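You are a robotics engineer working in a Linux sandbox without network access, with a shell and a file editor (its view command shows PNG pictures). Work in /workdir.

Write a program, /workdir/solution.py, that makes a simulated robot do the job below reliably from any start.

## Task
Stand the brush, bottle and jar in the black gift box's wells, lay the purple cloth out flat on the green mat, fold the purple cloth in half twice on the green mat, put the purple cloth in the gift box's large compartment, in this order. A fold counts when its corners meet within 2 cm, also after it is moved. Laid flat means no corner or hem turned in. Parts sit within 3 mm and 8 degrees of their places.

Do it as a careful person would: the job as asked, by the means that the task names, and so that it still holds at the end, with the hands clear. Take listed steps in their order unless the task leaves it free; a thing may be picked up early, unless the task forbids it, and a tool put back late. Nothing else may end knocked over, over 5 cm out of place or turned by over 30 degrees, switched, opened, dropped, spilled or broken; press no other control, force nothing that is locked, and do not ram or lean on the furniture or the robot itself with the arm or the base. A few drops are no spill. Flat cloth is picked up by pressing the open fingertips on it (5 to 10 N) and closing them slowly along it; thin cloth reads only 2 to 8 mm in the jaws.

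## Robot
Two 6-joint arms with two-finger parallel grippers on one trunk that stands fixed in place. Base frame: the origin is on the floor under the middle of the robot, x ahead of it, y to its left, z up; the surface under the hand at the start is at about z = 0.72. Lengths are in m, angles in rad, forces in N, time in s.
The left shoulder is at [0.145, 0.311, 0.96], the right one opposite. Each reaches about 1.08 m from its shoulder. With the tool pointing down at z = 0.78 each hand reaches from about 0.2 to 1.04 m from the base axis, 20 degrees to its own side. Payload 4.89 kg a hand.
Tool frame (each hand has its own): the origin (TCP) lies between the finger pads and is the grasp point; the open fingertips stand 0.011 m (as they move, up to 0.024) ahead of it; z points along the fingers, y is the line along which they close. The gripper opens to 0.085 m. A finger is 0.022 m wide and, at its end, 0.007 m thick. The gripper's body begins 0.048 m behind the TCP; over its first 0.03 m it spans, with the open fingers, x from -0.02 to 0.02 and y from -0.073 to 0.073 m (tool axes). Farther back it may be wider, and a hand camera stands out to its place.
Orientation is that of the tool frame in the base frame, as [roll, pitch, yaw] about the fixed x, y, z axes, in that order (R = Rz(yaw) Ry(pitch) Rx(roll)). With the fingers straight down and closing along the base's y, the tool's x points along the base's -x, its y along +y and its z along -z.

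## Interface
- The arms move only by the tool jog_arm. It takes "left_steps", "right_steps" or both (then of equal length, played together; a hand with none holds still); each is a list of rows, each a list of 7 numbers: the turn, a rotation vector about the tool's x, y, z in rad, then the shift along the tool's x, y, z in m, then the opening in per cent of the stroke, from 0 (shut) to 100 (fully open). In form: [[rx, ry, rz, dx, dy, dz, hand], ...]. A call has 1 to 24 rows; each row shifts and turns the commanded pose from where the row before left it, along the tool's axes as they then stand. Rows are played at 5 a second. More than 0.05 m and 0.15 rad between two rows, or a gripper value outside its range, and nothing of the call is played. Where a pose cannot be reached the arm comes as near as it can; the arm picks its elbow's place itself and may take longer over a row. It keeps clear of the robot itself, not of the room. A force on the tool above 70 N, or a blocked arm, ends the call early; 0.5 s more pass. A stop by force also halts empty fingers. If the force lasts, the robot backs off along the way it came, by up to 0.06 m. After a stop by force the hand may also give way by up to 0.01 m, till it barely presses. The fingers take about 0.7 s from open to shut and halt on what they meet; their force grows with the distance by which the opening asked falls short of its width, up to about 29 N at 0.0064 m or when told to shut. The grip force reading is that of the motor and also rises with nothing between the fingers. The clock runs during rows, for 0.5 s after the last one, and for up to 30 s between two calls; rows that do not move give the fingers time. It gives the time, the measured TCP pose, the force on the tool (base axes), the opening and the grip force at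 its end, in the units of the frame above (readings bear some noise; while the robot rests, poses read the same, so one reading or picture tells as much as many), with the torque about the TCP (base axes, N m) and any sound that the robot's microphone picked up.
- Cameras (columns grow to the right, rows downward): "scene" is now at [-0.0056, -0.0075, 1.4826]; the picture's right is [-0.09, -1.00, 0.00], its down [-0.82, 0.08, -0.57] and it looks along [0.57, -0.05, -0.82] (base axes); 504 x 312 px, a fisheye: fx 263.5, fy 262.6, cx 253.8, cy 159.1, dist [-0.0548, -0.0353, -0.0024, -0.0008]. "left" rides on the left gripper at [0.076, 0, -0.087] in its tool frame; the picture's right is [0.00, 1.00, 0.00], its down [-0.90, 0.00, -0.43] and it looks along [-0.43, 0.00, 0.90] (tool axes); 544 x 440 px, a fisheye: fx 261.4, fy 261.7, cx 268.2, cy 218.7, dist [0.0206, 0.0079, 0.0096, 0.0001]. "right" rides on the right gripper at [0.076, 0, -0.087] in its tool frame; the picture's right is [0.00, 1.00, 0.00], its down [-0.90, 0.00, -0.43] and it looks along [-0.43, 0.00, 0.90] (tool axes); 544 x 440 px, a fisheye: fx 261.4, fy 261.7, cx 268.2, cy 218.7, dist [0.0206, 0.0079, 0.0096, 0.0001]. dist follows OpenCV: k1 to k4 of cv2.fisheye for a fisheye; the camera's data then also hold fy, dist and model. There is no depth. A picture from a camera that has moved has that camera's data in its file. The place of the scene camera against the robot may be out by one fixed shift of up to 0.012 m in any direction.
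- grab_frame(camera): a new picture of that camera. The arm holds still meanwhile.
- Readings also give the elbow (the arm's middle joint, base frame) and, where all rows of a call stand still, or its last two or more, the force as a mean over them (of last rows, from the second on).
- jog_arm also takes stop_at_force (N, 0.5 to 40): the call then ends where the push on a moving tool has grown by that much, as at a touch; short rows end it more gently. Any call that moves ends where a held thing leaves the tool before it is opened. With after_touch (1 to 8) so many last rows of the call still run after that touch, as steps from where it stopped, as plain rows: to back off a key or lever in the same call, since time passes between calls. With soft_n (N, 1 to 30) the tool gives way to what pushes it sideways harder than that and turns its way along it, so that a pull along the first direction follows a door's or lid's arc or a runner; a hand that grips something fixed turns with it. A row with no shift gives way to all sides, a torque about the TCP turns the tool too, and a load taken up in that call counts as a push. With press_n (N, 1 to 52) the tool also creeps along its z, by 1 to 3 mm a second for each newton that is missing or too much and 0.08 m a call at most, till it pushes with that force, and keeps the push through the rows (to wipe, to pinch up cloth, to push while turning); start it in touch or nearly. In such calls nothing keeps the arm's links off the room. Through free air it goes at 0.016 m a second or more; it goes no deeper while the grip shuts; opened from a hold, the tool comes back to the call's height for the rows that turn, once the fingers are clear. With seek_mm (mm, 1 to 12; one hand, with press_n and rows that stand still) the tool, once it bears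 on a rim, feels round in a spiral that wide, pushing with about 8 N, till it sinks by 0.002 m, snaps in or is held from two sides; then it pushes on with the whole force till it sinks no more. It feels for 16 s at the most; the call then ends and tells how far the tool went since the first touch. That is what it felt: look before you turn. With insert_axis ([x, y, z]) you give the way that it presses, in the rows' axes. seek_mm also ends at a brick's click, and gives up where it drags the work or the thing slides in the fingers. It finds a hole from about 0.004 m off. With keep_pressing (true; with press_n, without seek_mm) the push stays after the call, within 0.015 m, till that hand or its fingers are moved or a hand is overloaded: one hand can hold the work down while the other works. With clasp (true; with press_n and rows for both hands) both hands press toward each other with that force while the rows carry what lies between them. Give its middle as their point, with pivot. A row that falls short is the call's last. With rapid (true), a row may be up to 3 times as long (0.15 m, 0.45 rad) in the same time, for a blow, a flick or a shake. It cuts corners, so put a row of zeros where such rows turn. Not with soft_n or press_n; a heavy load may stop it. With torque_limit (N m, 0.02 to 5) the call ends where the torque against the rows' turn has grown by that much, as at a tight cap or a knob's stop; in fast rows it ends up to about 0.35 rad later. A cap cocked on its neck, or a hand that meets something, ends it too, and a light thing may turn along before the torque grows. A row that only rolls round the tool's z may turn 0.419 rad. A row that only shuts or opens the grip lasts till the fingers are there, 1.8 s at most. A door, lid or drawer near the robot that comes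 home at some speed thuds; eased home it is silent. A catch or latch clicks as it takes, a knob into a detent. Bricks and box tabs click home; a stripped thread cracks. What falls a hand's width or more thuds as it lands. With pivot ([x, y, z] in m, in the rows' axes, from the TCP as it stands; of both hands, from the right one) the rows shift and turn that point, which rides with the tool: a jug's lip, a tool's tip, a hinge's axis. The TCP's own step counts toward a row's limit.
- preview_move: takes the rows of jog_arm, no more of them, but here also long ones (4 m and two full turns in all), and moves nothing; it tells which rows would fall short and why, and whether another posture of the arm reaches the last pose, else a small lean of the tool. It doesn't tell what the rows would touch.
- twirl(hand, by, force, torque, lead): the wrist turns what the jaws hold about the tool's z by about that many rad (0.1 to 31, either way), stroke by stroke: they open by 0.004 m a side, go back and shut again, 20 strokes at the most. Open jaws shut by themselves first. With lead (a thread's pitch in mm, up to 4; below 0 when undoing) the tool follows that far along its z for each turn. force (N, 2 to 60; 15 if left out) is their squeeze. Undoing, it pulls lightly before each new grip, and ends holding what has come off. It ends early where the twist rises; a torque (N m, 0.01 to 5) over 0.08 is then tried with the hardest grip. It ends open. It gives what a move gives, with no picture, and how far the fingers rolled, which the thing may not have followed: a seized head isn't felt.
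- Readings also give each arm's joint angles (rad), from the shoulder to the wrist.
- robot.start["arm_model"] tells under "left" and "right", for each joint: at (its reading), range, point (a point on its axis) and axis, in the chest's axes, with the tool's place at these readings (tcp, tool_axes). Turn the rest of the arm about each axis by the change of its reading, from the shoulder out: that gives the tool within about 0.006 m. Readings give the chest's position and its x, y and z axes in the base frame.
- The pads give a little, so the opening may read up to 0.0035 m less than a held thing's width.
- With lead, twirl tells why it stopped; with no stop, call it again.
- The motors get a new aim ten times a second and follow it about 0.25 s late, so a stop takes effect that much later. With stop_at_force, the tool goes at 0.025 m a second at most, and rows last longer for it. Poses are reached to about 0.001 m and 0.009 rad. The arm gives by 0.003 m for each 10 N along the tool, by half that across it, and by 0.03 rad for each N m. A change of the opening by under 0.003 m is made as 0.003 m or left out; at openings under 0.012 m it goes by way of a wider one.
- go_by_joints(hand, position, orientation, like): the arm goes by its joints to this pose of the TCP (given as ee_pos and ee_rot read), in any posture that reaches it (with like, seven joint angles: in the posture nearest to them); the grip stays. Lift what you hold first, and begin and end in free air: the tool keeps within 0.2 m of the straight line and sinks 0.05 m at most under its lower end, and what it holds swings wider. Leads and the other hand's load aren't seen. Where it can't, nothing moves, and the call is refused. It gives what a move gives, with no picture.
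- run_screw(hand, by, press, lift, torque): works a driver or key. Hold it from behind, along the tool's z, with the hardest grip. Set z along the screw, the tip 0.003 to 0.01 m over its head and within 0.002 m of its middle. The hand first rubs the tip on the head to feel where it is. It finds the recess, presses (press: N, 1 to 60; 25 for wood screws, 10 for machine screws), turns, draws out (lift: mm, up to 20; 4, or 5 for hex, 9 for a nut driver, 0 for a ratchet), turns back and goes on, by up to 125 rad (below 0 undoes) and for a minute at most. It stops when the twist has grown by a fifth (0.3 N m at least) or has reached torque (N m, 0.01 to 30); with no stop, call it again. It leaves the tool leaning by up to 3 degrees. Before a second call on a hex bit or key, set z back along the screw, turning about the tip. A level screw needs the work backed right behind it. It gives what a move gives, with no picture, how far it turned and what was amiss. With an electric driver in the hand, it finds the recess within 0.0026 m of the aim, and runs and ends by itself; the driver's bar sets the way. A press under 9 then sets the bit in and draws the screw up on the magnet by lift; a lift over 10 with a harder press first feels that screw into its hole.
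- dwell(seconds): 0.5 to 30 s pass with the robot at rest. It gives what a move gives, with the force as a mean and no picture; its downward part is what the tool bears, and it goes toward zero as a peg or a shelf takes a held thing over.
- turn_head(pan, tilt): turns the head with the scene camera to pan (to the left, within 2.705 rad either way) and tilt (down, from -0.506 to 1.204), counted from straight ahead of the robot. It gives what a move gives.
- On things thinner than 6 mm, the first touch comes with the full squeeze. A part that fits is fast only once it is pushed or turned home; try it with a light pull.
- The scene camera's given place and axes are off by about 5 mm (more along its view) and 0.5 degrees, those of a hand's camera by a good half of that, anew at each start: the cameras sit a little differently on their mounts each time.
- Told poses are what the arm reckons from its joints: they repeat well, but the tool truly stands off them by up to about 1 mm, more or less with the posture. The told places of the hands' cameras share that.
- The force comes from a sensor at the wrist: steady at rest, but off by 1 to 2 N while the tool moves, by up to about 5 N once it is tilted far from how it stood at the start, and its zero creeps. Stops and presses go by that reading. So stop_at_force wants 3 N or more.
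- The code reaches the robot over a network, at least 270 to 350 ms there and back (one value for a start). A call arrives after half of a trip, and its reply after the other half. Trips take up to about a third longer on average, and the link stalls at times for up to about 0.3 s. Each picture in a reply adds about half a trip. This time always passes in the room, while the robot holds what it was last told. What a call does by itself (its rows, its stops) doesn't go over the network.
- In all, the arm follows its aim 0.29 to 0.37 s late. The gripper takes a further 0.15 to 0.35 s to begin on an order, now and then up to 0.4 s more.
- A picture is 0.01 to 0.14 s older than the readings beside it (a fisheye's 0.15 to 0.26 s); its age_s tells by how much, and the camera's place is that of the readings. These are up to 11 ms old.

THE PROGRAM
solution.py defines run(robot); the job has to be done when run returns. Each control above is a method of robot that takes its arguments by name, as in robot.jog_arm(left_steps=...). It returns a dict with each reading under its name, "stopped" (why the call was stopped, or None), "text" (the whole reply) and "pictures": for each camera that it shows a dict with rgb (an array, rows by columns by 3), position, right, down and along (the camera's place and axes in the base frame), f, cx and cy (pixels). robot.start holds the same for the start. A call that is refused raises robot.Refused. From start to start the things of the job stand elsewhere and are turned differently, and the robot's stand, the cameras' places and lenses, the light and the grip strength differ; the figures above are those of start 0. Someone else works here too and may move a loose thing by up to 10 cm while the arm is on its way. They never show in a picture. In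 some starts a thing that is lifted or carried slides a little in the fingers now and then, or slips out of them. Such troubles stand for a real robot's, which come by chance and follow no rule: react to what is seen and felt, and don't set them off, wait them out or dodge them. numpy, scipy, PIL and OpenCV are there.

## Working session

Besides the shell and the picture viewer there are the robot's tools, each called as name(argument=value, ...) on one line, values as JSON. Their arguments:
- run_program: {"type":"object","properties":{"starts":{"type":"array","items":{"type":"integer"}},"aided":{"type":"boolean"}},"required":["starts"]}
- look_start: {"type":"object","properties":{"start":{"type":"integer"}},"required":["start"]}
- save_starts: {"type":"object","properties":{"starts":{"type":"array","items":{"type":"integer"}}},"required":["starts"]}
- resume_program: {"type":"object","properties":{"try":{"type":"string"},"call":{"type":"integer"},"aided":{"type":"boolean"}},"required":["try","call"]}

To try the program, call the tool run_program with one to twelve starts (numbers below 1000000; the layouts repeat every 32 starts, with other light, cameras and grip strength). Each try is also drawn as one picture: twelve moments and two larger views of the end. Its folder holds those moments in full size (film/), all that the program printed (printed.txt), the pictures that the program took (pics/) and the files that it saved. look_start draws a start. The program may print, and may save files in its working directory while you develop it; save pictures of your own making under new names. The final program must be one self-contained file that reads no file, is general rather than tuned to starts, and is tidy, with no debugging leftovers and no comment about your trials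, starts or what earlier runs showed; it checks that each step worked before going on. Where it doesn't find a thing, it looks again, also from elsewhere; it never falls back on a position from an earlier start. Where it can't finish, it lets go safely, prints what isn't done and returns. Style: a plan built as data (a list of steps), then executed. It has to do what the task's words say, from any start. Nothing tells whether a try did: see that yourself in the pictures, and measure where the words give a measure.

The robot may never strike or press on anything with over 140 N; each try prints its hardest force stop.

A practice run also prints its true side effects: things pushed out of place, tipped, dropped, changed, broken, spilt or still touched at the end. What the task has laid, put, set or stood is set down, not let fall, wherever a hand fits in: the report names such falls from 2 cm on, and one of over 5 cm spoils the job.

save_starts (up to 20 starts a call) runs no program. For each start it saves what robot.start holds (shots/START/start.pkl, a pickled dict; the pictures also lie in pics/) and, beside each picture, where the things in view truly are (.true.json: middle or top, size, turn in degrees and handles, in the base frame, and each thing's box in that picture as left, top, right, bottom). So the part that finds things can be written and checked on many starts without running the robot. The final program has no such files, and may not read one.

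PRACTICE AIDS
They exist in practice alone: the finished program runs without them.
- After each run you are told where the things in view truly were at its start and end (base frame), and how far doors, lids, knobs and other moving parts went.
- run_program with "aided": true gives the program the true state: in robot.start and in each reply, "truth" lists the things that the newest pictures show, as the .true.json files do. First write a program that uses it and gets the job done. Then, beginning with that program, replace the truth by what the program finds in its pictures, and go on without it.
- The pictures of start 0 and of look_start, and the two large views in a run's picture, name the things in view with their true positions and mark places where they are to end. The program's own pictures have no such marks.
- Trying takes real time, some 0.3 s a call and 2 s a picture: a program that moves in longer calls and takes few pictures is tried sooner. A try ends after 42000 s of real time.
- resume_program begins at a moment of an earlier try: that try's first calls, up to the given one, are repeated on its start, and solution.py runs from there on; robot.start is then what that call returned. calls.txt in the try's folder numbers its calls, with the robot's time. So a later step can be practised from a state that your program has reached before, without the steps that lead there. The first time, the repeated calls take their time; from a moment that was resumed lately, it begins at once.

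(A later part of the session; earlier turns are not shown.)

```bash
cd /workdir; cat dev/pinch.py
```

```text
# ---------------------------------------------------------------- hands on the cloth

# The fingers are set down round `place`, `opening` apart along `inward`, and meet `shift` further that way.
# They may be turned off that line by up to `swing`, and are tipped to point inward by `tip`.
Pinch = namedtuple("Pinch", "place inward opening shift swing tip", defaults=[0.0, 0.0, 0.0])

# The fingers bear on the cloth with `press` while they close by `gather`; then they rise by `ease`, and shut.
Nip = namedtuple("Nip", "press gather ease", defaults=[STROKE, 0.0])


def pinch_at(edge, inward, margin, opening, swing=0.7):
    """A pinch whose outer finger starts `margin` inside the cloth's edge, while the inner one stands still."""
    return Pinch(edge + (margin + opening / 2) * inward, inward, opening, opening / 2, swing)


def tipped(turn, lead, tip):
    """A hand's yaw and lean with its fingers tipped to point back from the way `lead`, which lowers the finger ahead."""
    axes = turned(at_height(leftward(lead), 0) * tip) @ frame_of(pose((0, 0), 0, turn[0], turn[1:])).axes
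    q = pose_of(Frame((0, 0, 0), axes))
    return np.append(turn[0] + wrap(q[3] - turn[0]), q[4:])


def trailing(hang, run):
    """A path of (way still to go, height) that sweeps the hem of hanging cloth along for `run`, and lays it out."""
    return [(hang + run + 0.02, hang + 0.028), (hang + run, hang + 0.004), (0.8 * hang + 0.15 * run, 0.8 * hang), (0.45 * hang, 0.42 * hang)]


class Missed(Trouble):
    """The fingers have shut without the cloth between them."""


class Pincher:
    """Looks at the cloth, pinches it up, carries it and lets it go."""

    def __init__(self, room):
        self.room, self.arms = room, room.arms
        self.seen_at = None

    def holds(self, hand):
        return self.arms.grip[hand] == 0 and self.arms.opening(hand) > 0.0012

    def holding(self):
        return [hand for hand in HANDS if self.holds(hand)]

    def fingertips(self, hand):
        return self.arms.frame(hand)(UP * fingertip(self.arms.opening(hand)))

    def watch(self, hand, xy, height=0.33, turns=(0.0,), z=TABLE + 0.002):
        """The cloth's outline as one hand's camera shows it from above xy, or None."""
        room, arms, views = self.room, self.arms, []
        for turn in sorted(turns, reverse=bool(arms.pose(hand)[3] > arms.azimuth(hand, xy))):
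            yaw = arms.azimuth(hand, xy) + turn
            over = pose(xy + heading(yaw) * (0.066 - 0.12 * height), TABLE + height, yaw)
            room.bring({hand: over}, STROKE, staying=self.holding())
            views.append(arms.look(hand))
        return cloth_outline(views, xy, z=z)

    def find(self, height=0.33, **how):
        """The whole outline of the cloth, which lies free; looked for ever further afield."""
        room, xy = self.room, self.seen_at
        elsewhere = [room.spot(room.middle + out, along) for along in (-0.3, 0.05, 0.4) for out in (0.1, -0.12)]
        if xy is None:
            outline = cloth_outline(room.head_views(), room.mat, 0.8, 0.004)
            xy = elsewhere.pop(0) if outline is None else outline.centre
        for _ in range(10):
            outline = self.watch(room.handiest(xy), xy, height, **how)
            if outline is not None and not outline.cut_off:
                self.seen_at = outline.centre
                return outline
            if outline is not None:
                xy, height = outline.centre, min(height + 0.05, 0.45)
            elif elsewhere:
                xy, height = elsewhere.pop(0), 0.38
        self.seen_at = None
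        raise Trouble("the purple cloth is not in sight")

    def corner_heights(self, outline):
        """How high the corners of the open cloth stand, told by how far they shift between views from either side."""
        room, hand, reaches = self.room, self.room.handiest(outline.middle), []
        for side in (1, -1):
            room.bring({hand: pose(outline.middle + 0.032 * room.out + side * 0.14 * room.left, TABLE + 0.28, bearing(room.out))}, STROKE)
            seen = cloth_outline([self.arms.look(hand)], outline.middle) or outline
            reaches.append((seen.points @ outline.outward.T).max(0))
        return 0.002 + 1.85 * (reaches[1] - reaches[0]) * np.sign(outline.outward @ room.left)

    def tips_at(self, xy, height, turn, opening):
        """The pose with this yaw and lean that has the fingertips over xy, the lowest of them `height` above the table."""
        axes = frame_of(pose(xy, 0, turn[0], turn[1:])).axes
        rise = np.abs(axes[2, :2]) @ (0.011, opening / 2 + 0.007)
        return np.append(at_height(xy, TABLE + height + rise) - axes[:, 2] * fingertip(opening), turn)

    def leaning(self, hand, xy, height, turn=(0.0, 0.0, 0.0), opening=0.0, line=None):
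        """The same, leaning further where the arm needs it: along `line` if a little will do, else outward."""
        outward, steps = unit(xy - self.arms.shoulder[hand][:2]), np.arange(0, 0.9 + 2 * min(height, 0.15), 0.02)[:, None]
        leans = steps * outward if line is None else np.vstack([steps[:40] * line * np.sign(line @ outward), steps * outward])
        for lean in leans:
            q = self.tips_at(xy, height, turn + np.append(0, lean), opening)
            if self.arms.stretch(hand, q) <= 0:
                break
        return q

    def reaching(self, hand, xy, height, turn, opening=0.0, line=None):
        """The same, and higher where the gripper would meet something."""
        obstacles = self.room.obstacles()
        for extra in np.arange(0, 0.1, 0.004):
            q = self.leaning(hand, xy, height + extra, turn, opening, line)
            if self.arms.clear_of(hand, q, opening, obstacles) > -0.003:
                break
        return q

    def awkward(self, poses, across=np.eye(2)):
        """How ill it suits the arms to have the hands at these poses; only their lean `across` counts."""
        arms, obstacles = self.arms, self.room.obstacles()
        reached = {hand: arms.within_reach(hand, q) for hand, q in poses.items()}
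        cost = 20 * max(0.045 - arms.apart(reached), 0) if len(poses) > 1 else 0.0
        for hand, q in reached.items():
            tool = frame_of(q)
            free = arms.clear_of(hand, shifted(q, z=0.02 * abs(tool.axes[2, 1])), 0.04, obstacles)
            nearest = min(q[0], tool(-UP * arms.WRIST_BACK)[0] + 0.03)
            cost += 2 * length(q[4:] @ across) ** 2 + 40 * length(q[:2] - poses[hand][:2]) + 5 * max(arms.twist(hand, poses[hand]) - 2.6, 0) \
                + 8 * max(arms.cramp(hand, q) + 0.02, 0) + 8 * max(0.3 - nearest, 0) + 80 * max(0.01 - free, 0)
        return cost

    def pinch_poses(self, hand, pinch, turn, least):
        """The ways to set both fingertips down for a pinch that is to be turned later, each with its cost."""
        arms, obstacles, xy = self.arms, self.room.obstacles(), pinch.place
        swings = [swing for swing in (0.0, -0.2, 0.2, -0.4, 0.4, -0.7, 0.7) if abs(swing) <= pinch.swing]
        for swing, side in itertools.product(swings, (-1, 1)):
            yaw = arms.unwound(hand, pose(xy, TABLE, bearing(pinch.inward) + swing + side * np.pi / 2))[3]
            way = heading(yaw) * np.sign(heading(yaw) @ (xy - arms.shoulder[hand][:2]))
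            way *= -1 if arms.cramp(hand, pose(xy, TABLE + 0.02)) > 0 else 1
            for lean in way * (way @ least + np.arange(0, 0.9, 0.04)[:, None]):
                q = self.tips_at(xy, self.room.floor(xy), tipped(np.append(yaw, lean), -pinch.inward, pinch.tip), pinch.opening)
                if arms.stretch(hand, shifted(q, z=0.015)) <= -0.004 and arms.cramp(hand, q) <= 0:
                    free = arms.clear_of(hand, q, pinch.opening, obstacles)
                    twist = max(arms.twist(hand, q), arms.twist(hand, shifted(q, yaw=turn)))
                    if free > 0.004 and twist < arms.ROLL - 0.1:
                        yield 2 * abs(swing) + length(lean) + 0.15 * twist + 50 * max(0.01 - free, 0), q
                    break

    def gap_after(self, pinches, poses):
        """The room between the arms once these pinches are made, and lifted a little."""
        arms, holders = self.arms, {hand: self.arms.pose(hand) for hand in self.holding()}
        if len({**holders, **poses}) < 2:
            return np.inf
        return min(arms.apart({**holders, **{hand: arms.within_reach(hand, shifted(q, pinches[hand].shift * pinches[hand].inward, z))
                                             for hand, q in poses.items()}}) for z in (0.0, 0.12))

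    def best_poses(self, pinches, turn=0.0):
        """How awkward the pinches are at the least, and the poses for them; None if they cannot be made.

        Hands that come close lean their wrists apart.
        """
        middle, best = np.mean([pinch.place for pinch in pinches.values()], 0), (np.inf, None)
        for lean in (0.0, 0.15, 0.3)[:2 * len(pinches) - 1]:
            choices = itertools.product(*(self.pinch_poses(hand, pinch, turn, lean * unit(middle - pinch.place)) for hand, pinch in pinches.items()))
            for cost, poses in sorted(((sum(costs), dict(zip(pinches, poses))) for costs, poses in (zip(*each) for each in choices)),
                                      key=lambda each: each[0])[:40]:
                if cost < best[0]:
                    gap = self.gap_after(pinches, poses)
                    cost += 20 * max(0.03 - gap, 0)
                    if gap > -0.005 and cost < best[0]:
                        best = (cost, poses)
            if best[0] < 0.9 and self.gap_after(pinches, best[1]) > 0.03:
                break
        return best

    def easiest(self, pinches):
        """The pinches shared out among the hands in the least awkward way."""
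        shares = [dict(zip(hands, pinches)) for hands in (HANDS, HANDS[::-1])]
        return min(shares, key=lambda share: self.best_poses(share)[0])

    def ridge_pinches(self, first, second, insets=(0.02, 0.02), opening=0.046):
        """Pinches near both ends of a line across the cloth."""
        line = unit(second - first)
        return self.easiest([Pinch(place, leftward(line), opening) for place in (first + insets[0] * line, second - insets[1] * line)])

    def still_there(self, hand, outline, xy):
        """Whether the hand's camera shows the cloth round xy where the outline has it."""
        view, chart = self.arms.look(hand), Chart(xy, 0.07, 0.005, TABLE + 0.003)
        depth = outline.depth(chart.points[..., :2].reshape(-1, 2)).reshape(chart.size, -1)
        telling = view.shows(chart.points) & (np.abs(depth) > 0.007)
        wrong = ((view.sample(purpleness(view), chart.points) > 0) != (depth > 0))[telling]
        wrong.sum() > 3 and DBG.log("     still there", wrong.sum(), telling.sum())  # dbg
        return wrong.sum() <= 0.05 * telling.sum() + 3

    def approach(self, poses, openings, outline=None):
        """Bring the fingertips to just above their places; given an outline, see that the cloth has not been moved."""
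        arms, obstacles = self.arms, self.room.obstacles()
        heights = {hand: next((z for z in (0.07, 0.1) if arms.clear_of(hand, shifted(q, z=z), STROKE, obstacles) > 0.008), 0.13) for hand, q in poses.items()}
        self.room.bring({hand: shifted(q, z=heights[hand]) for hand, q in poses.items()}, STROKE, staying=self.holding())
        if outline and not all(self.still_there(hand, outline, q[:2]) for hand, q in poses.items()):
            raise Trouble("the purple cloth has been moved")
        arms.set_grips(openings, 1)
        arms.move({hand: [shifted(q, z=0.035), shifted(q, z=0.016)] for hand, q in poses.items()}, rest=2)

    def touch_down(self, hands, force=4):
        """Lower the hands till one of them bears."""
        self.arms.move({hand: [shifted(self.arms.pose(hand), z=-0.035)] for hand in hands}, step=0.008, stop_at_force=force)

    def stroking(self, hand, inward, gaps, shift):
        """Rows that set the fingers to these gaps along the table, and move the hand inward by `shift` of each change."""
        q, line = self.arms.pose(hand), self.arms.frame(hand).axes[:, 1]
        level = line[:2] * np.sign(line[:2] @ inward)
        return [(shifted(q, level * shift * (gaps[0] - gap), fingertip(gap) - fingertip(gaps[0]) - abs(line[2]) * (gaps[0] - gap) / 2), gap) for gap in gaps]

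    def close_fingers(self, pinches, by, rise=0.0, **options):
        """Close the fingers along the cloth till they are nearer `by` so much than they were set down, or shut."""
        spans = {hand: (min(self.arms.opening(hand), pinch.opening), max(pinch.opening - by, 0.0)) for hand, pinch in pinches.items()}
        count = max(int(np.ceil(np.ptp(span) / 0.0055)) for span in spans.values())
        shares = np.concatenate([np.zeros(2 if rise else 4), np.linspace(0, 1, count + 1), np.ones(3)])
        rows = {hand: self.stroking(hand, pinch.inward, np.interp(shares, (0, 1), spans[hand]), pinch.shift / pinch.opening)
                for hand, pinch in pinches.items()}
        return self.arms.play({hand: [(shifted(q, z=rise), gap) for q, gap in rows[hand]] for hand in rows}, **options)

    def nip(self, pinches, how):
        """Press the open fingertips on the cloth, close them along it and lift; returns the hands that missed."""
        arms = self.arms
        self.touch_down(pinches)
        if how.gather and self.close_fingers(pinches, how.gather, press_n=how.press):
            self.close_fingers(pinches, how.gather, press_n=how.press)
        DBG.log("     press", tuple(how), [(hand, arms.readings[hand + "_force"], arms.readings[hand + "_moment"], round(float(self.fingertips(hand)[2] - TABLE), 4), arms.opening(hand)) for hand in pinches])  # dbg
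        if how.ease:
            self.close_fingers(pinches, STROKE, how.ease)
            DBG.log("     shut", [(hand, arms.readings[hand + "_force"], round(float(self.fingertips(hand)[2] - TABLE), 4), arms.opening(hand)) for hand in pinches])  # dbg
        with contextlib.suppress(Slip):
            arms.move({hand: [shifted(arms.pose(hand), z=0.015)] for hand in pinches}, step=0.008, rest=1)
        DBG.log("     nip", [(hand, arms.pose(hand)[3:].round(2).tolist(), arms.opening(hand), arms.squeeze(hand)) for hand in pinches])  # dbg
        return [hand for hand in pinches if not self.holds(hand)]

    def pinch(self, pinches, outline=None, turn=0.0, how=Nip(7)):
        """Take hold of the cloth. With an outline, that is done exactly there; else a hand that misses has a wider try."""
        arms, poses = self.arms, self.best_poses(pinches, turn)[1]
        if poses is None:
            raise Trouble("there is no room to pinch the purple cloth")
        self.approach(poses, {hand: pinches[hand].opening for hand in poses}, outline)
        missed = self.nip(pinches, how)
        if missed and outline is None:
            wider = {hand: pinches[hand]._replace(opening=pinches[hand].opening + 0.012, shift=pinches[hand].shift * 1.25) for hand in missed}
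            arms.set_grips({hand: wider[hand].opening for hand in missed})
            arms.move({hand: [shifted(poses[hand], pinch.shift / 4 * pinch.inward, 0.016)] for hand, pinch in wider.items()}, rest=1)
            missed = self.nip(wider, Nip(how.press + 2))
        elif missed and how.gather:
            self.unpinch({hand: pinch.inward for hand, pinch in pinches.items()}, 0.055, 0.0)
        if missed:
            raise Missed("the fingers missed the purple cloth")

    def carry(self, legs, **options):
        """Take the hands through legs of {hand: pose}, and see that they still hold the cloth."""
        self.arms.move({hand: [leg[hand] for leg in legs] for hand in legs[0]}, **options)
        if not all(self.holds(hand) for hand in legs[0]):
            raise Slip("the purple cloth slipped from the fingers")

    def legs(self, ends, turns, lead, path, **how):
        """The poses along a path of (way still to go, height, tip) to `ends`, with each hand's yaw and lean as in `turns`."""
        return [{hand: self.reaching(hand, end - lead * back, height, tipped(turns[hand], lead, sum(tip)), **how)
                 for hand, end in ends.items()} for back, height, *tip in path]

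    def draw_out(self, legs):
        self.carry(legs[:1], rest=2)
        self.carry(legs[1:], step=0.025)

    def shake(self, hands):
        arms, swing = self.arms, 0.09 * self.room.out
        arms.play({hand: [(arms.within_reach(hand, shifted(arms.pose(hand), -swing * k)), 0.0) for k in (1, 0, 1, 0, 0)]
                   for hand in hands}, rapid=True)

    def free_fingers(self, hands):
        """Open the hands wide where there is room, so that no cloth stays caught on a finger."""
        obstacles = self.room.obstacles()
        roomy = [hand for hand in hands if self.arms.clear_of(hand, self.arms.pose(hand), STROKE, obstacles) > 0.002]
        if roomy:
            self.arms.set_grips(dict.fromkeys(roomy, STROKE), 3)

    def let_go(self, hands, opening=0.045, ahead=(0.0, 0.0), rise=0.0):
        arms = self.arms
        arms.play({hand: [(arms.within_reach(hand, shifted(arms.pose(hand), np.multiply(ahead, share), rise * share)), opening)
                          for share in (0.0, 0.0, 0.25, 0.5, 0.75, 1.0)] for hand in hands})
        arms.move({hand: [arms.pose(hand) - np.append(0.05 * arms.frame(hand).axes[:, 2], np.zeros(3))] for hand in hands}, step=0.02)

    def unpinch(self, inwards, opening, shift, rows=7, rest=1):
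        """Press the fingertips down and open them, the hand moving outward by `shift` of that, which smooths a ridge."""
        arms = self.arms
        self.touch_down(inwards, 3)
        gaps = np.concatenate([[0.0], np.linspace(0.012, opening, rows), [opening] * rest])
        strokes = {hand: self.stroking(hand, inward, gaps, shift) for hand, inward in inwards.items()}
        arms.play({hand: [(stroke[0][0], arms.grip[hand])] * 2 + stroke[1:] for hand, stroke in strokes.items()}, press_n=4)
        DBG.log("     unpinch", [(hand, np.round(arms.readings[hand + "_force"], 1), round(self.fingertips(hand)[2] - TABLE, 4)) for hand in inwards])  # dbg
        with contextlib.suppress(Slip):
            arms.move({hand: [shifted(arms.pose(hand), z=0.015)] for hand in inwards})
        arms.move({hand: [shifted(arms.pose(hand), z=0.035)] for hand in inwards})
        self.free_fingers(inwards)
```

```bash
cd /workdir; cat dev/arms.py; sed -n 80,140p runs/031_start208/log.txt | cut -c1-220
```

```text
# ---------------------------------------------------------------- the arms

STROKE = 0.085


def fingertip(opening):
    """How far the fingertips stand ahead of the TCP."""
    return 0.024 - 0.013 * (max(opening - 0.01, 0) / 0.075) ** 2


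def gripper_blocks(opening):
    """The gripper with its camera as blocks (low and high corner) in the tool's frame, for y >= 0."""
    tip, gap = fingertip(opening), opening / 2
    return np.array([[(-0.011, gap, tip - 0.038), (0.011, gap + 0.0075, tip)],
                     [(-0.014, gap, tip - 0.045), (0.014, gap + 0.016, tip - 0.026)],
                     [(-0.02, gap, -0.048), (0.02, gap + 0.031, tip - 0.045)],
                     [(-0.02, 0, -0.078), (0.02, max(gap + 0.031, 0.06), -0.048)],
                     [(-0.042, 0, -0.3), (0.042, 0.046, -0.078)],
                     [(0.04, 0, -0.13), (0.1, 0.025, -0.078)]])


def clearance(q, opening, points):
    """How far a gripper at q keeps from the points, and (but for its fingertips) from the table."""
    blocks, tool = gripper_blocks(opening), frame_of(q)
    middles, halves = blocks.mean(1), (blocks[:, 1] - blocks[:, 0]) / 2
    upward = tool.axes[2] * (1, np.sign(-tool.axes[2, 1]), 1)
    above = (q[2] + middles @ upward - halves @ np.abs(upward))[1:].min() - TABLE
    local = tool.inverse()(points)
    local[:, 1] = np.abs(local[:, 1])
    outside = np.abs(local[:, None] - middles) - halves
    apart = np.linalg.norm(np.maximum(outside, 0), axis=2) + np.minimum(outside.max(2), 0)
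    return min(above - 0.01, apart.min(initial=1.0))


class Slip(Trouble):
    """What a hand held has left it."""


class Stuck(Trouble):
    """An arm cannot go where it was to."""


class Arms:
    """Both arms, moved through poses in the base frame."""

    UPPER_ARM, FOREARM = 0.425, 0.3922
    REACH = 0.800            # shoulder to first wrist joint, a little short of a straight elbow
    FOLDED = 0.195           # the same with the elbow bent as far as it goes
    WRIST_SIDE, WRIST_OUT, WRIST_BACK = 0.1333, 0.0997, 0.242
    ROLL = 2.9

    def __init__(self, robot):
        self.robot = robot
        self.readings = dict(robot.start)
        self.grip = {hand: STROKE for hand in HANDS}
        self.mount = {camera: np.zeros(6) for camera in HANDS + ("scene",)}
        self.tinge = dict.fromkeys(self.mount, (0.0, 0.0))
        chest = np.array(robot.start["chest position"])
        self.shoulder = {hand: chest + robot.start["arm_model"][hand]["point"][0] for hand in HANDS}

    def call(self, control, **arguments):
        try:
            reply = getattr(self.robot, control)(**arguments)
        except self.robot.Refused as refusal:
            raise Trouble(f"{control} was refused: {refusal}") from None
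        self.readings.update(reply)
        DBG.note(reply)  # dbg
        return reply

    def look(self, camera):
        picture = self.call("grab_frame", camera=camera)["pictures"][camera]
        view = View(picture, self.opening(camera) if camera in HANDS else None, self.tinge[camera]).remounted(self.mount[camera])
        DBG.saw(self, camera, view)  # dbg
        return view

    def place(self, hand):
        return np.array(self.readings[hand + "_ee_pos"], float)

    def frame(self, hand):
        return Frame(self.place(hand), Rotation.from_euler("xyz", self.readings[hand + "_ee_rot"]).as_matrix())

    def opening(self, hand):
        return self.readings[hand + "_opening"]

    def squeeze(self, hand):
        return self.readings[hand + "_grasp_force"]

    def pose(self, hand):
        q = pose_of(self.frame(hand))
        roll = self.readings[hand + "_joint angles"][6] * (1 if hand == "left" else -1)
        about = self.posture(hand, q)[0] + roll
        q[3] = about + wrap(q[3] - about)
        return q

    def posture(self, hand, q):
        """The way the arm points with the hand at q, and how far out and up its forearm ends."""
        along = frame_of(q).axes[:, 2]
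        wrist = q[:3] - self.WRIST_BACK * along - self.shoulder[hand]
        side = self.WRIST_SIDE * (1 if hand == "left" else -1)
        azimuth = bearing(wrist) + np.arcsin(np.clip(side / length(wrist[:2]), -1, 1))
        joint = wrist - self.WRIST_OUT * unit(np.cross(along, at_height(leftward(heading(azimuth)), 0)))
        return azimuth, np.array([joint[:2] @ heading(azimuth), joint[2]])

    def stretch(self, hand, q):
        """By how much q is too far for the arm."""
        return length(self.posture(hand, q)[1]) - self.REACH

    def cramp(self, hand, q):
        """By how much q is too near for the arm."""
        return self.FOLDED - length(self.posture(hand, q)[1])

    def links(self, hand, q):
        """Points along the arm, from the shoulder to the wrist, with the hand at q."""
        azimuth, end = self.posture(hand, q)
        span = length(end)
        rise = np.arccos(np.clip((self.UPPER_ARM ** 2 + span ** 2 - self.FOREARM ** 2) / (2 * self.UPPER_ARM * span), -1, 1))
        in_plane = np.linspace(self.UPPER_ARM * heading(bearing(end) + rise), end, 6)
        points = self.shoulder[hand] + in_plane @ np.array([at_height(heading(azimuth), 0), UP])
        aside = at_height(leftward(heading(azimuth)), 0) * self.WRIST_SIDE * (-1 if hand == "left" else 1)
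        upper_arm = np.linspace(self.shoulder[hand], points[0], 4) + aside
        return np.vstack([upper_arm, points, points[-1] + aside / 2, points[-1] + aside, frame_of(q)(-UP * self.WRIST_BACK)])

    def clear_of(self, hand, q, opening, points):
        """How far the gripper and the arm keep from the points, with the hand at q."""
        free = clearance(q, opening, points)
        if length(q[4:]) > 0.4:
            free = min(free, np.linalg.norm(self.links(hand, q)[7:, None] - points, axis=2).min() - 0.075)
        return free

    def apart(self, poses):
        """How much room is left between the two arms with the hands at these poses."""
        gripper = np.array([(0, 0, 0), (0, 0.04, -0.06), (0, -0.04, -0.06), (0.08, 0, -0.1), (0, 0, -0.16)])
        radii = np.array([0.065] * 3 + [0.095] + [0.065] * 9 + [0.03, 0.04, 0.04, 0.04, 0.055])
        first, second = (np.vstack([self.links(hand, q), frame_of(q)(gripper)]) for hand, q in poses.items())
        return (np.linalg.norm(first[:, None] - second, axis=2) - radii[:, None] - radii).min()

    def azimuth(self, hand, xy):
        return self.posture(hand, pose(xy, TABLE))[0]

    def unwound(self, hand, q, period=2 * np.pi):
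        """Of the poses that do the same as q, the one that turns the wrist least."""
        ahead = self.posture(hand, q)[0]
        return shifted(q, yaw=ahead + wrap(q[3] - ahead, period) - q[3])

    def twist(self, hand, q):
        return abs(q[3] - self.posture(hand, q)[0])

    def leaned(self, hand, q, way=None, most=1.2):
        """q, leaning further (outward, or along `way`) just enough to be reached; None if that fails."""
        way = unit(q[:2] - self.shoulder[hand][:2]) if way is None else way

        def excess(lean):
            return self.stretch(hand, q + pose((0, 0), 0, 0, way * lean))
        if excess(0.0) <= 0:
            return q
        if excess(most) > 0:
            return None
        return q + pose((0, 0), 0, 0, way * optimize.brentq(excess, 0.0, most, xtol=1e-3))

    def drawn_in(self, hand, q):
        """q, drawn toward the shoulder as far as the arm needs to reach it."""
        inward = unit(self.shoulder[hand][:2] - q[:2])
        return next((near for near in (shifted(q, inward * by) for by in np.arange(0, 0.3, 0.01)) if self.stretch(hand, near) <= 0), q)

    def within_reach(self, hand, q):
        """The nearest pose to q that the arm reaches: leaning outward, and drawn in if that is too little."""
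        inward = unit(self.shoulder[hand][:2] - q[:2])
        q = q + pose((0, 0), 0, 0, inward * np.clip(self.cramp(hand, q) / self.WRIST_BACK, 0, 0.5))
        most = max(np.interp(q[2] - TABLE, (0.1, 0.18), (0.9, 1.2)) - length(q[4:]), 0.01)
        for step in range(150):
            reached = self.leaned(hand, shifted(q, inward * 0.004 * step), most=most)
            if reached is not None:
                ahead = self.posture(hand, reached)[0]
                return shifted(reached, yaw=np.clip(q[3], ahead - self.ROLL, ahead + self.ROLL) - q[3])
        return q

    def play(self, paths, **options):
        """Play one (pose, opening) a row for each hand named; returns why it stopped, or None."""
        rows = {hand: [] for hand in paths}
        for hand, path in paths.items():
            before = self.frame(hand)
            for q, opening in path:
                step = before.inverse() * frame_of(q)
                rows[hand].append([*Rotation.from_matrix(step.axes).as_rotvec(), *step.place, 100 * opening / STROKE])
                before = frame_of(q)
        for first in range(0, len(next(iter(rows.values()))), 24):
            if first and any(length(self.place(hand) - path[first - 1][0][:3]) > 0.02 for hand, path in paths.items()):
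                raise Stuck("an arm was held up on its way")
            reply = self.call("jog_arm", **{hand + "_steps": rows[hand][first:first + 24] for hand in rows}, **options)
            for hand, path in paths.items():
                self.grip[hand] = path[:first + 24][-1][1]
            if reply.get("stopped"):
                "as much as was asked" in reply["stopped"] or DBG.log("stopped", reply["stopped"][:130])  # dbg
                return reply["stopped"]
        return None

    def paths(self, routes, step=0.045):
        """Each hand's poses, row by row and in step with the other, from where it is through its route."""
        def steps(first, last):
            jumps = last - first
            count = max(np.linalg.norm(jumps[:, :3], axis=1).max() / step, np.linalg.norm(jumps[:, 3:], axis=1).max() / 0.13)
            return np.linspace(first, last, max(int(np.ceil(count - 0.01)), 1) + 1)[1:]

        rows = [np.array([self.pose(hand) for hand in routes])]
        for leg in range(max(len(route) for route in routes.values())):
            for row in steps(rows[-1], np.array([route[min(leg, len(route) - 1)] for route in routes.values()])):
                rows += list(steps(rows[-1], np.array([self.within_reach(hand, q) for hand, q in zip(routes, row)])))
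        return dict(zip(routes, map(list, np.swapaxes(rows, 0, 1))))

    def least_gap(self, routes):
        """How near these routes bring the arms to each other, where that is nearer than they are."""
        still, paths = {hand: self.pose(hand) for hand in HANDS}, self.paths(routes)
        gaps = np.array([self.apart({**still, **dict(zip(paths, row))}) for row in zip(*paths.values())])
        return gaps[gaps < gaps[0] - 0.01].min(initial=np.inf)

    def move(self, routes, grips=None, step=0.045, rest=0, **options):
        """Take each hand named through its list of poses; returns why it stopped, or None."""
        grips, paths = {**self.grip, **(grips or {})}, self.paths(routes, step)
        if self.least_gap(routes) < -0.025:
            raise Stuck("the arms would get in each other's way")
        paths = {hand: path[1:] + [path[-1]] * rest for hand, path in paths.items()}
        stopped = self.play({hand: [(q, grips[hand]) for q in path] for hand, path in paths.items()}, **options)
        if stopped and "left the tool" in stopped:
            raise Slip("it slipped from the fingers")
        shortfall = max(length(self.place(hand) - paths[hand][-1][:3]) for hand in paths)
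        if shortfall > 0.006 and not stopped: DBG.log("SHORT", {h: (np.round(self.pose(h), 3), np.round(paths[h][-1], 3)) for h in paths}, round(self.apart({h: self.pose(h) for h in HANDS}), 3), [l for l in self.readings["text"].split("\n") if "short" in l or "reach" in l or "block" in l])  # dbg
        if shortfall > 0.02 and "stop_at_force" not in options:
            raise Stuck("an arm was held up on its way")
        return stopped

    def go(self, hand, *route, grip=None, **options):
        return self.move({hand: route}, None if grip is None else {hand: grip}, **options)

    def set_grips(self, grips, rows=2):
        return self.play({hand: [(self.pose(hand), grip)] * rows for hand, grip in grips.items()})

    def raised(self, hand, z):
        """The hand's pose, lifted to z if it is lower."""
        return shifted(self.pose(hand), z=max(0.0, z - self.place(hand)[2]))
 531.5      best hem 2.72 idle 0 (0.8, array([-1.,  0.]), np.float64(1.16))
 531.5 hem v 41 open 0.37 top 40 sides [101 217 254 146] dg [268  60] [[-99, -126, 11], [-169, -54, 4], [-74, 141, 6], [-229, -60, 1]]
 531.5      seen 0.36 [200  99 172 109] gaps [  0  37  -2 -92] [ 2 37 28 -4] flaw 192.9
 551.3      press (7, 0.085, 0.0) [('left', [0.3, 1.4, 7.7], [0.13, 0.09, 0.02], 0.0071, 0.0096), ('right', [0.9, 1.6, 7.2], [-0.14, -0.05, 0.0], 0.0029, 0.0064)]
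 553.7      nip [('left', [-0.13, 0.43, -0.08], 0.004, 22.0), ('right', [-0.68, 0.0, 0.0], 0.002, 21.5)]
 561.2      span 0.175 0.217
 561.2      taut left opening 0.004 [[-24, -19, -12], [-15, 7, -212]]
 561.2      taut right opening 0.002 [[10, -11, -23], [-24, 198, -8]]
 574.5      bunched ['left'] [0.004, 0.002]
 582.9      unpinch [('right', array([-0.4,  0.9,  0.1]), np.float64(0.0032))]
 594.9      best hem 2.14 idle 0 (-1.76, array([-1.,  0.]), np.float64(1.03))
 594.9 hem v 43 open 0.82 top 29 sides [246 228 251 271] dg [370 331] [[-117, -105, 18], [-210, 123, 16], [-434, 86, 1], [-382, -160, 3]]
 594.9      seen 0.86 [249 292 284 258] gaps [ 3 10 17 36] [ 3 10 17 36] flaw 43.5
 594.9 TROUBLE the arms would get in each other's way
 605.1      best hem 2.4 idle 1 (-1.76, array([-1.,  0.]), np.float64(1.01))
 605.1 hem v 44 open 0.82 top 29 sides [246 228 251 271] dg [370 331] [[-117, -105, 18], [-210, 123, 16], [-434, 86, 1], [-382, -160, 3]]
 605.1      seen 0.86 [248 292 285 258] gaps [ 2 10 19 37] [ 2 10 19 37] flaw 44.0
 605.1 TROUBLE the arms would get in each other's way
 615.2      best hem 1.92 idle 2 (-1.75, array([-1.,  0.]), np.float64(1.0))
 615.2 hem v 45 open 0.82 top 29 sides [246 228 251 271] dg [370 331] [[-117, -105, 18], [-210, 123, 16], [-434, 86, 1], [-382, -160, 3]]
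 615.2      seen 0.86 [248 292 285 258] gaps [ 2 10 18 38] [ 2 10 18 38] flaw 44.1
 615.2 TROUBLE the arms would get in each other's way
 625.2      best hem 1.41 idle 3 (-1.76, array([-1.,  0.]), np.float64(1.04))
 625.2 hem v 46 open 0.82 top 29 sides [246 228 251 271] dg [370 331] [[-117, -105, 18], [-210, 123, 16], [-434, 86, 1], [-382, -160, 3]]
 625.2      seen 0.86 [247 293 285 256] gaps [ 2 10 19 36] [ 2 10 19 36] flaw 44.6
 625.2 TROUBLE the arms would get in each other's way
 635.6      best hem 1.08 idle 4 (-1.76, array([-1.,  0.]), np.float64(1.02))
 635.6 hem v 47 open 0.82 top 29 sides [246 228 251 271] dg [370 331] [[-117, -105, 18], [-210, 123, 16], [-434, 86, 1], [-382, -160, 3]]
 635.6      seen 0.86 [248 293 285 257] gaps [ 3 10 19 36] [ 3 10 19 36] flaw 43.8
 635.6 TROUBLE the arms would get in each other's way
 646.2 heap v 48 open 0.82 top 29 sides [246 228 251 271] dg [370 331] [[-117, -105, 18], [-210, 123, 16], [-434, 86, 1], [-382, -160, 3]]
 646.2      seen 0.86 [248 293 285 257] gaps [ 2 10 18 37] [ 2 10 18 37] flaw 44.3
 666.2      press (7, 0.085, 0.0) [('right', [-0.4, 0.0, 5.9], [-0.05, 0.0, -0.01], 0.0013, 0.004)]
 668.4      nip [('right', [0.13, 0.01, 0.0], 0.0023, 21.7)]
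 685.1 kite v 49 open 0.43 top 30 sides [212 176 221 195] dg [368  49] [[-242, -301, 1], [-259, -90, 10], [-163, 58, 12], [-300, -115, 1]]
 685.1      seen 0.43 [150 377 150 377] gaps [49  5  6 50] [49  5  6 50] flaw 141.5
 685.1      kite length 0.339
 698.9      press (7, 0.085, 0.0) [('left', [1.5, 1.3, 8.8], [0.15, 0.16, 0.02], 0.0065, 0.0085)]
 700.4      nip [('left', [-0.25, 0.46, -0.16], 0.0081, 14.2)]
 707.5      span 0.271 0.322
 707.5      taut left opening 0.0088 [[-1, 21, -22], [-25, -143, -161]]
 707.5      taut right opening 0.0023 [[9, -23, -12], [-1, 153, -135]]
 719.6      bunched ['left'] [0.0085, 0.0023]
 728.2      unpinch [('right', array([-0.6,  1.9,  2.3]), np.float64(0.0017))]
 739.9      best hem 1.34 idle 0 (0.98, array([-1.,  0.]), np.float64(1.02))
 739.9 hem v 51 open 0.48 top 25 sides [237 244 272 283] dg [390  57] [[-89, -236, 9], [-221, -39, 5], [-71, 154, 4], [-276, -24, 1]]
 739.9      seen 0.48 [202 387 202 387] gaps [90  3  3 89] [90  3  3 89] flaw 90.3
 758.8      press (7, 0.085, 0.0) [('left', [-1.7, 0.0, 6.2], [-0.04, 0.09, -0.02], 0.0042, 0.006), ('right', [-2.4, 2.3, 16.4], [0.0, 0.11, -0.01], 0.0011, 0.0023)]
 761.0      nip [('left', [-0.18, 0.26, -0.08], 0.0036, 21.9), ('right', [-0.84, 0.0, -0.0], 0.0023, 22.1)]
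 767.8      span 0.188 0.196
 767.8      taut left opening 0.0036 [[-14, 6, -9], [-22, 5, -204]]
 767.8      taut right opening 0.0023 [[2, -10, -25], [-14, 202, -7]]
 781.2      bunched ['left'] [0.0036, 0.0023]
 786.4 TROUBLE the arms would get in each other's way
 786.4 END time
 786.4 real 6313.039556026459
```

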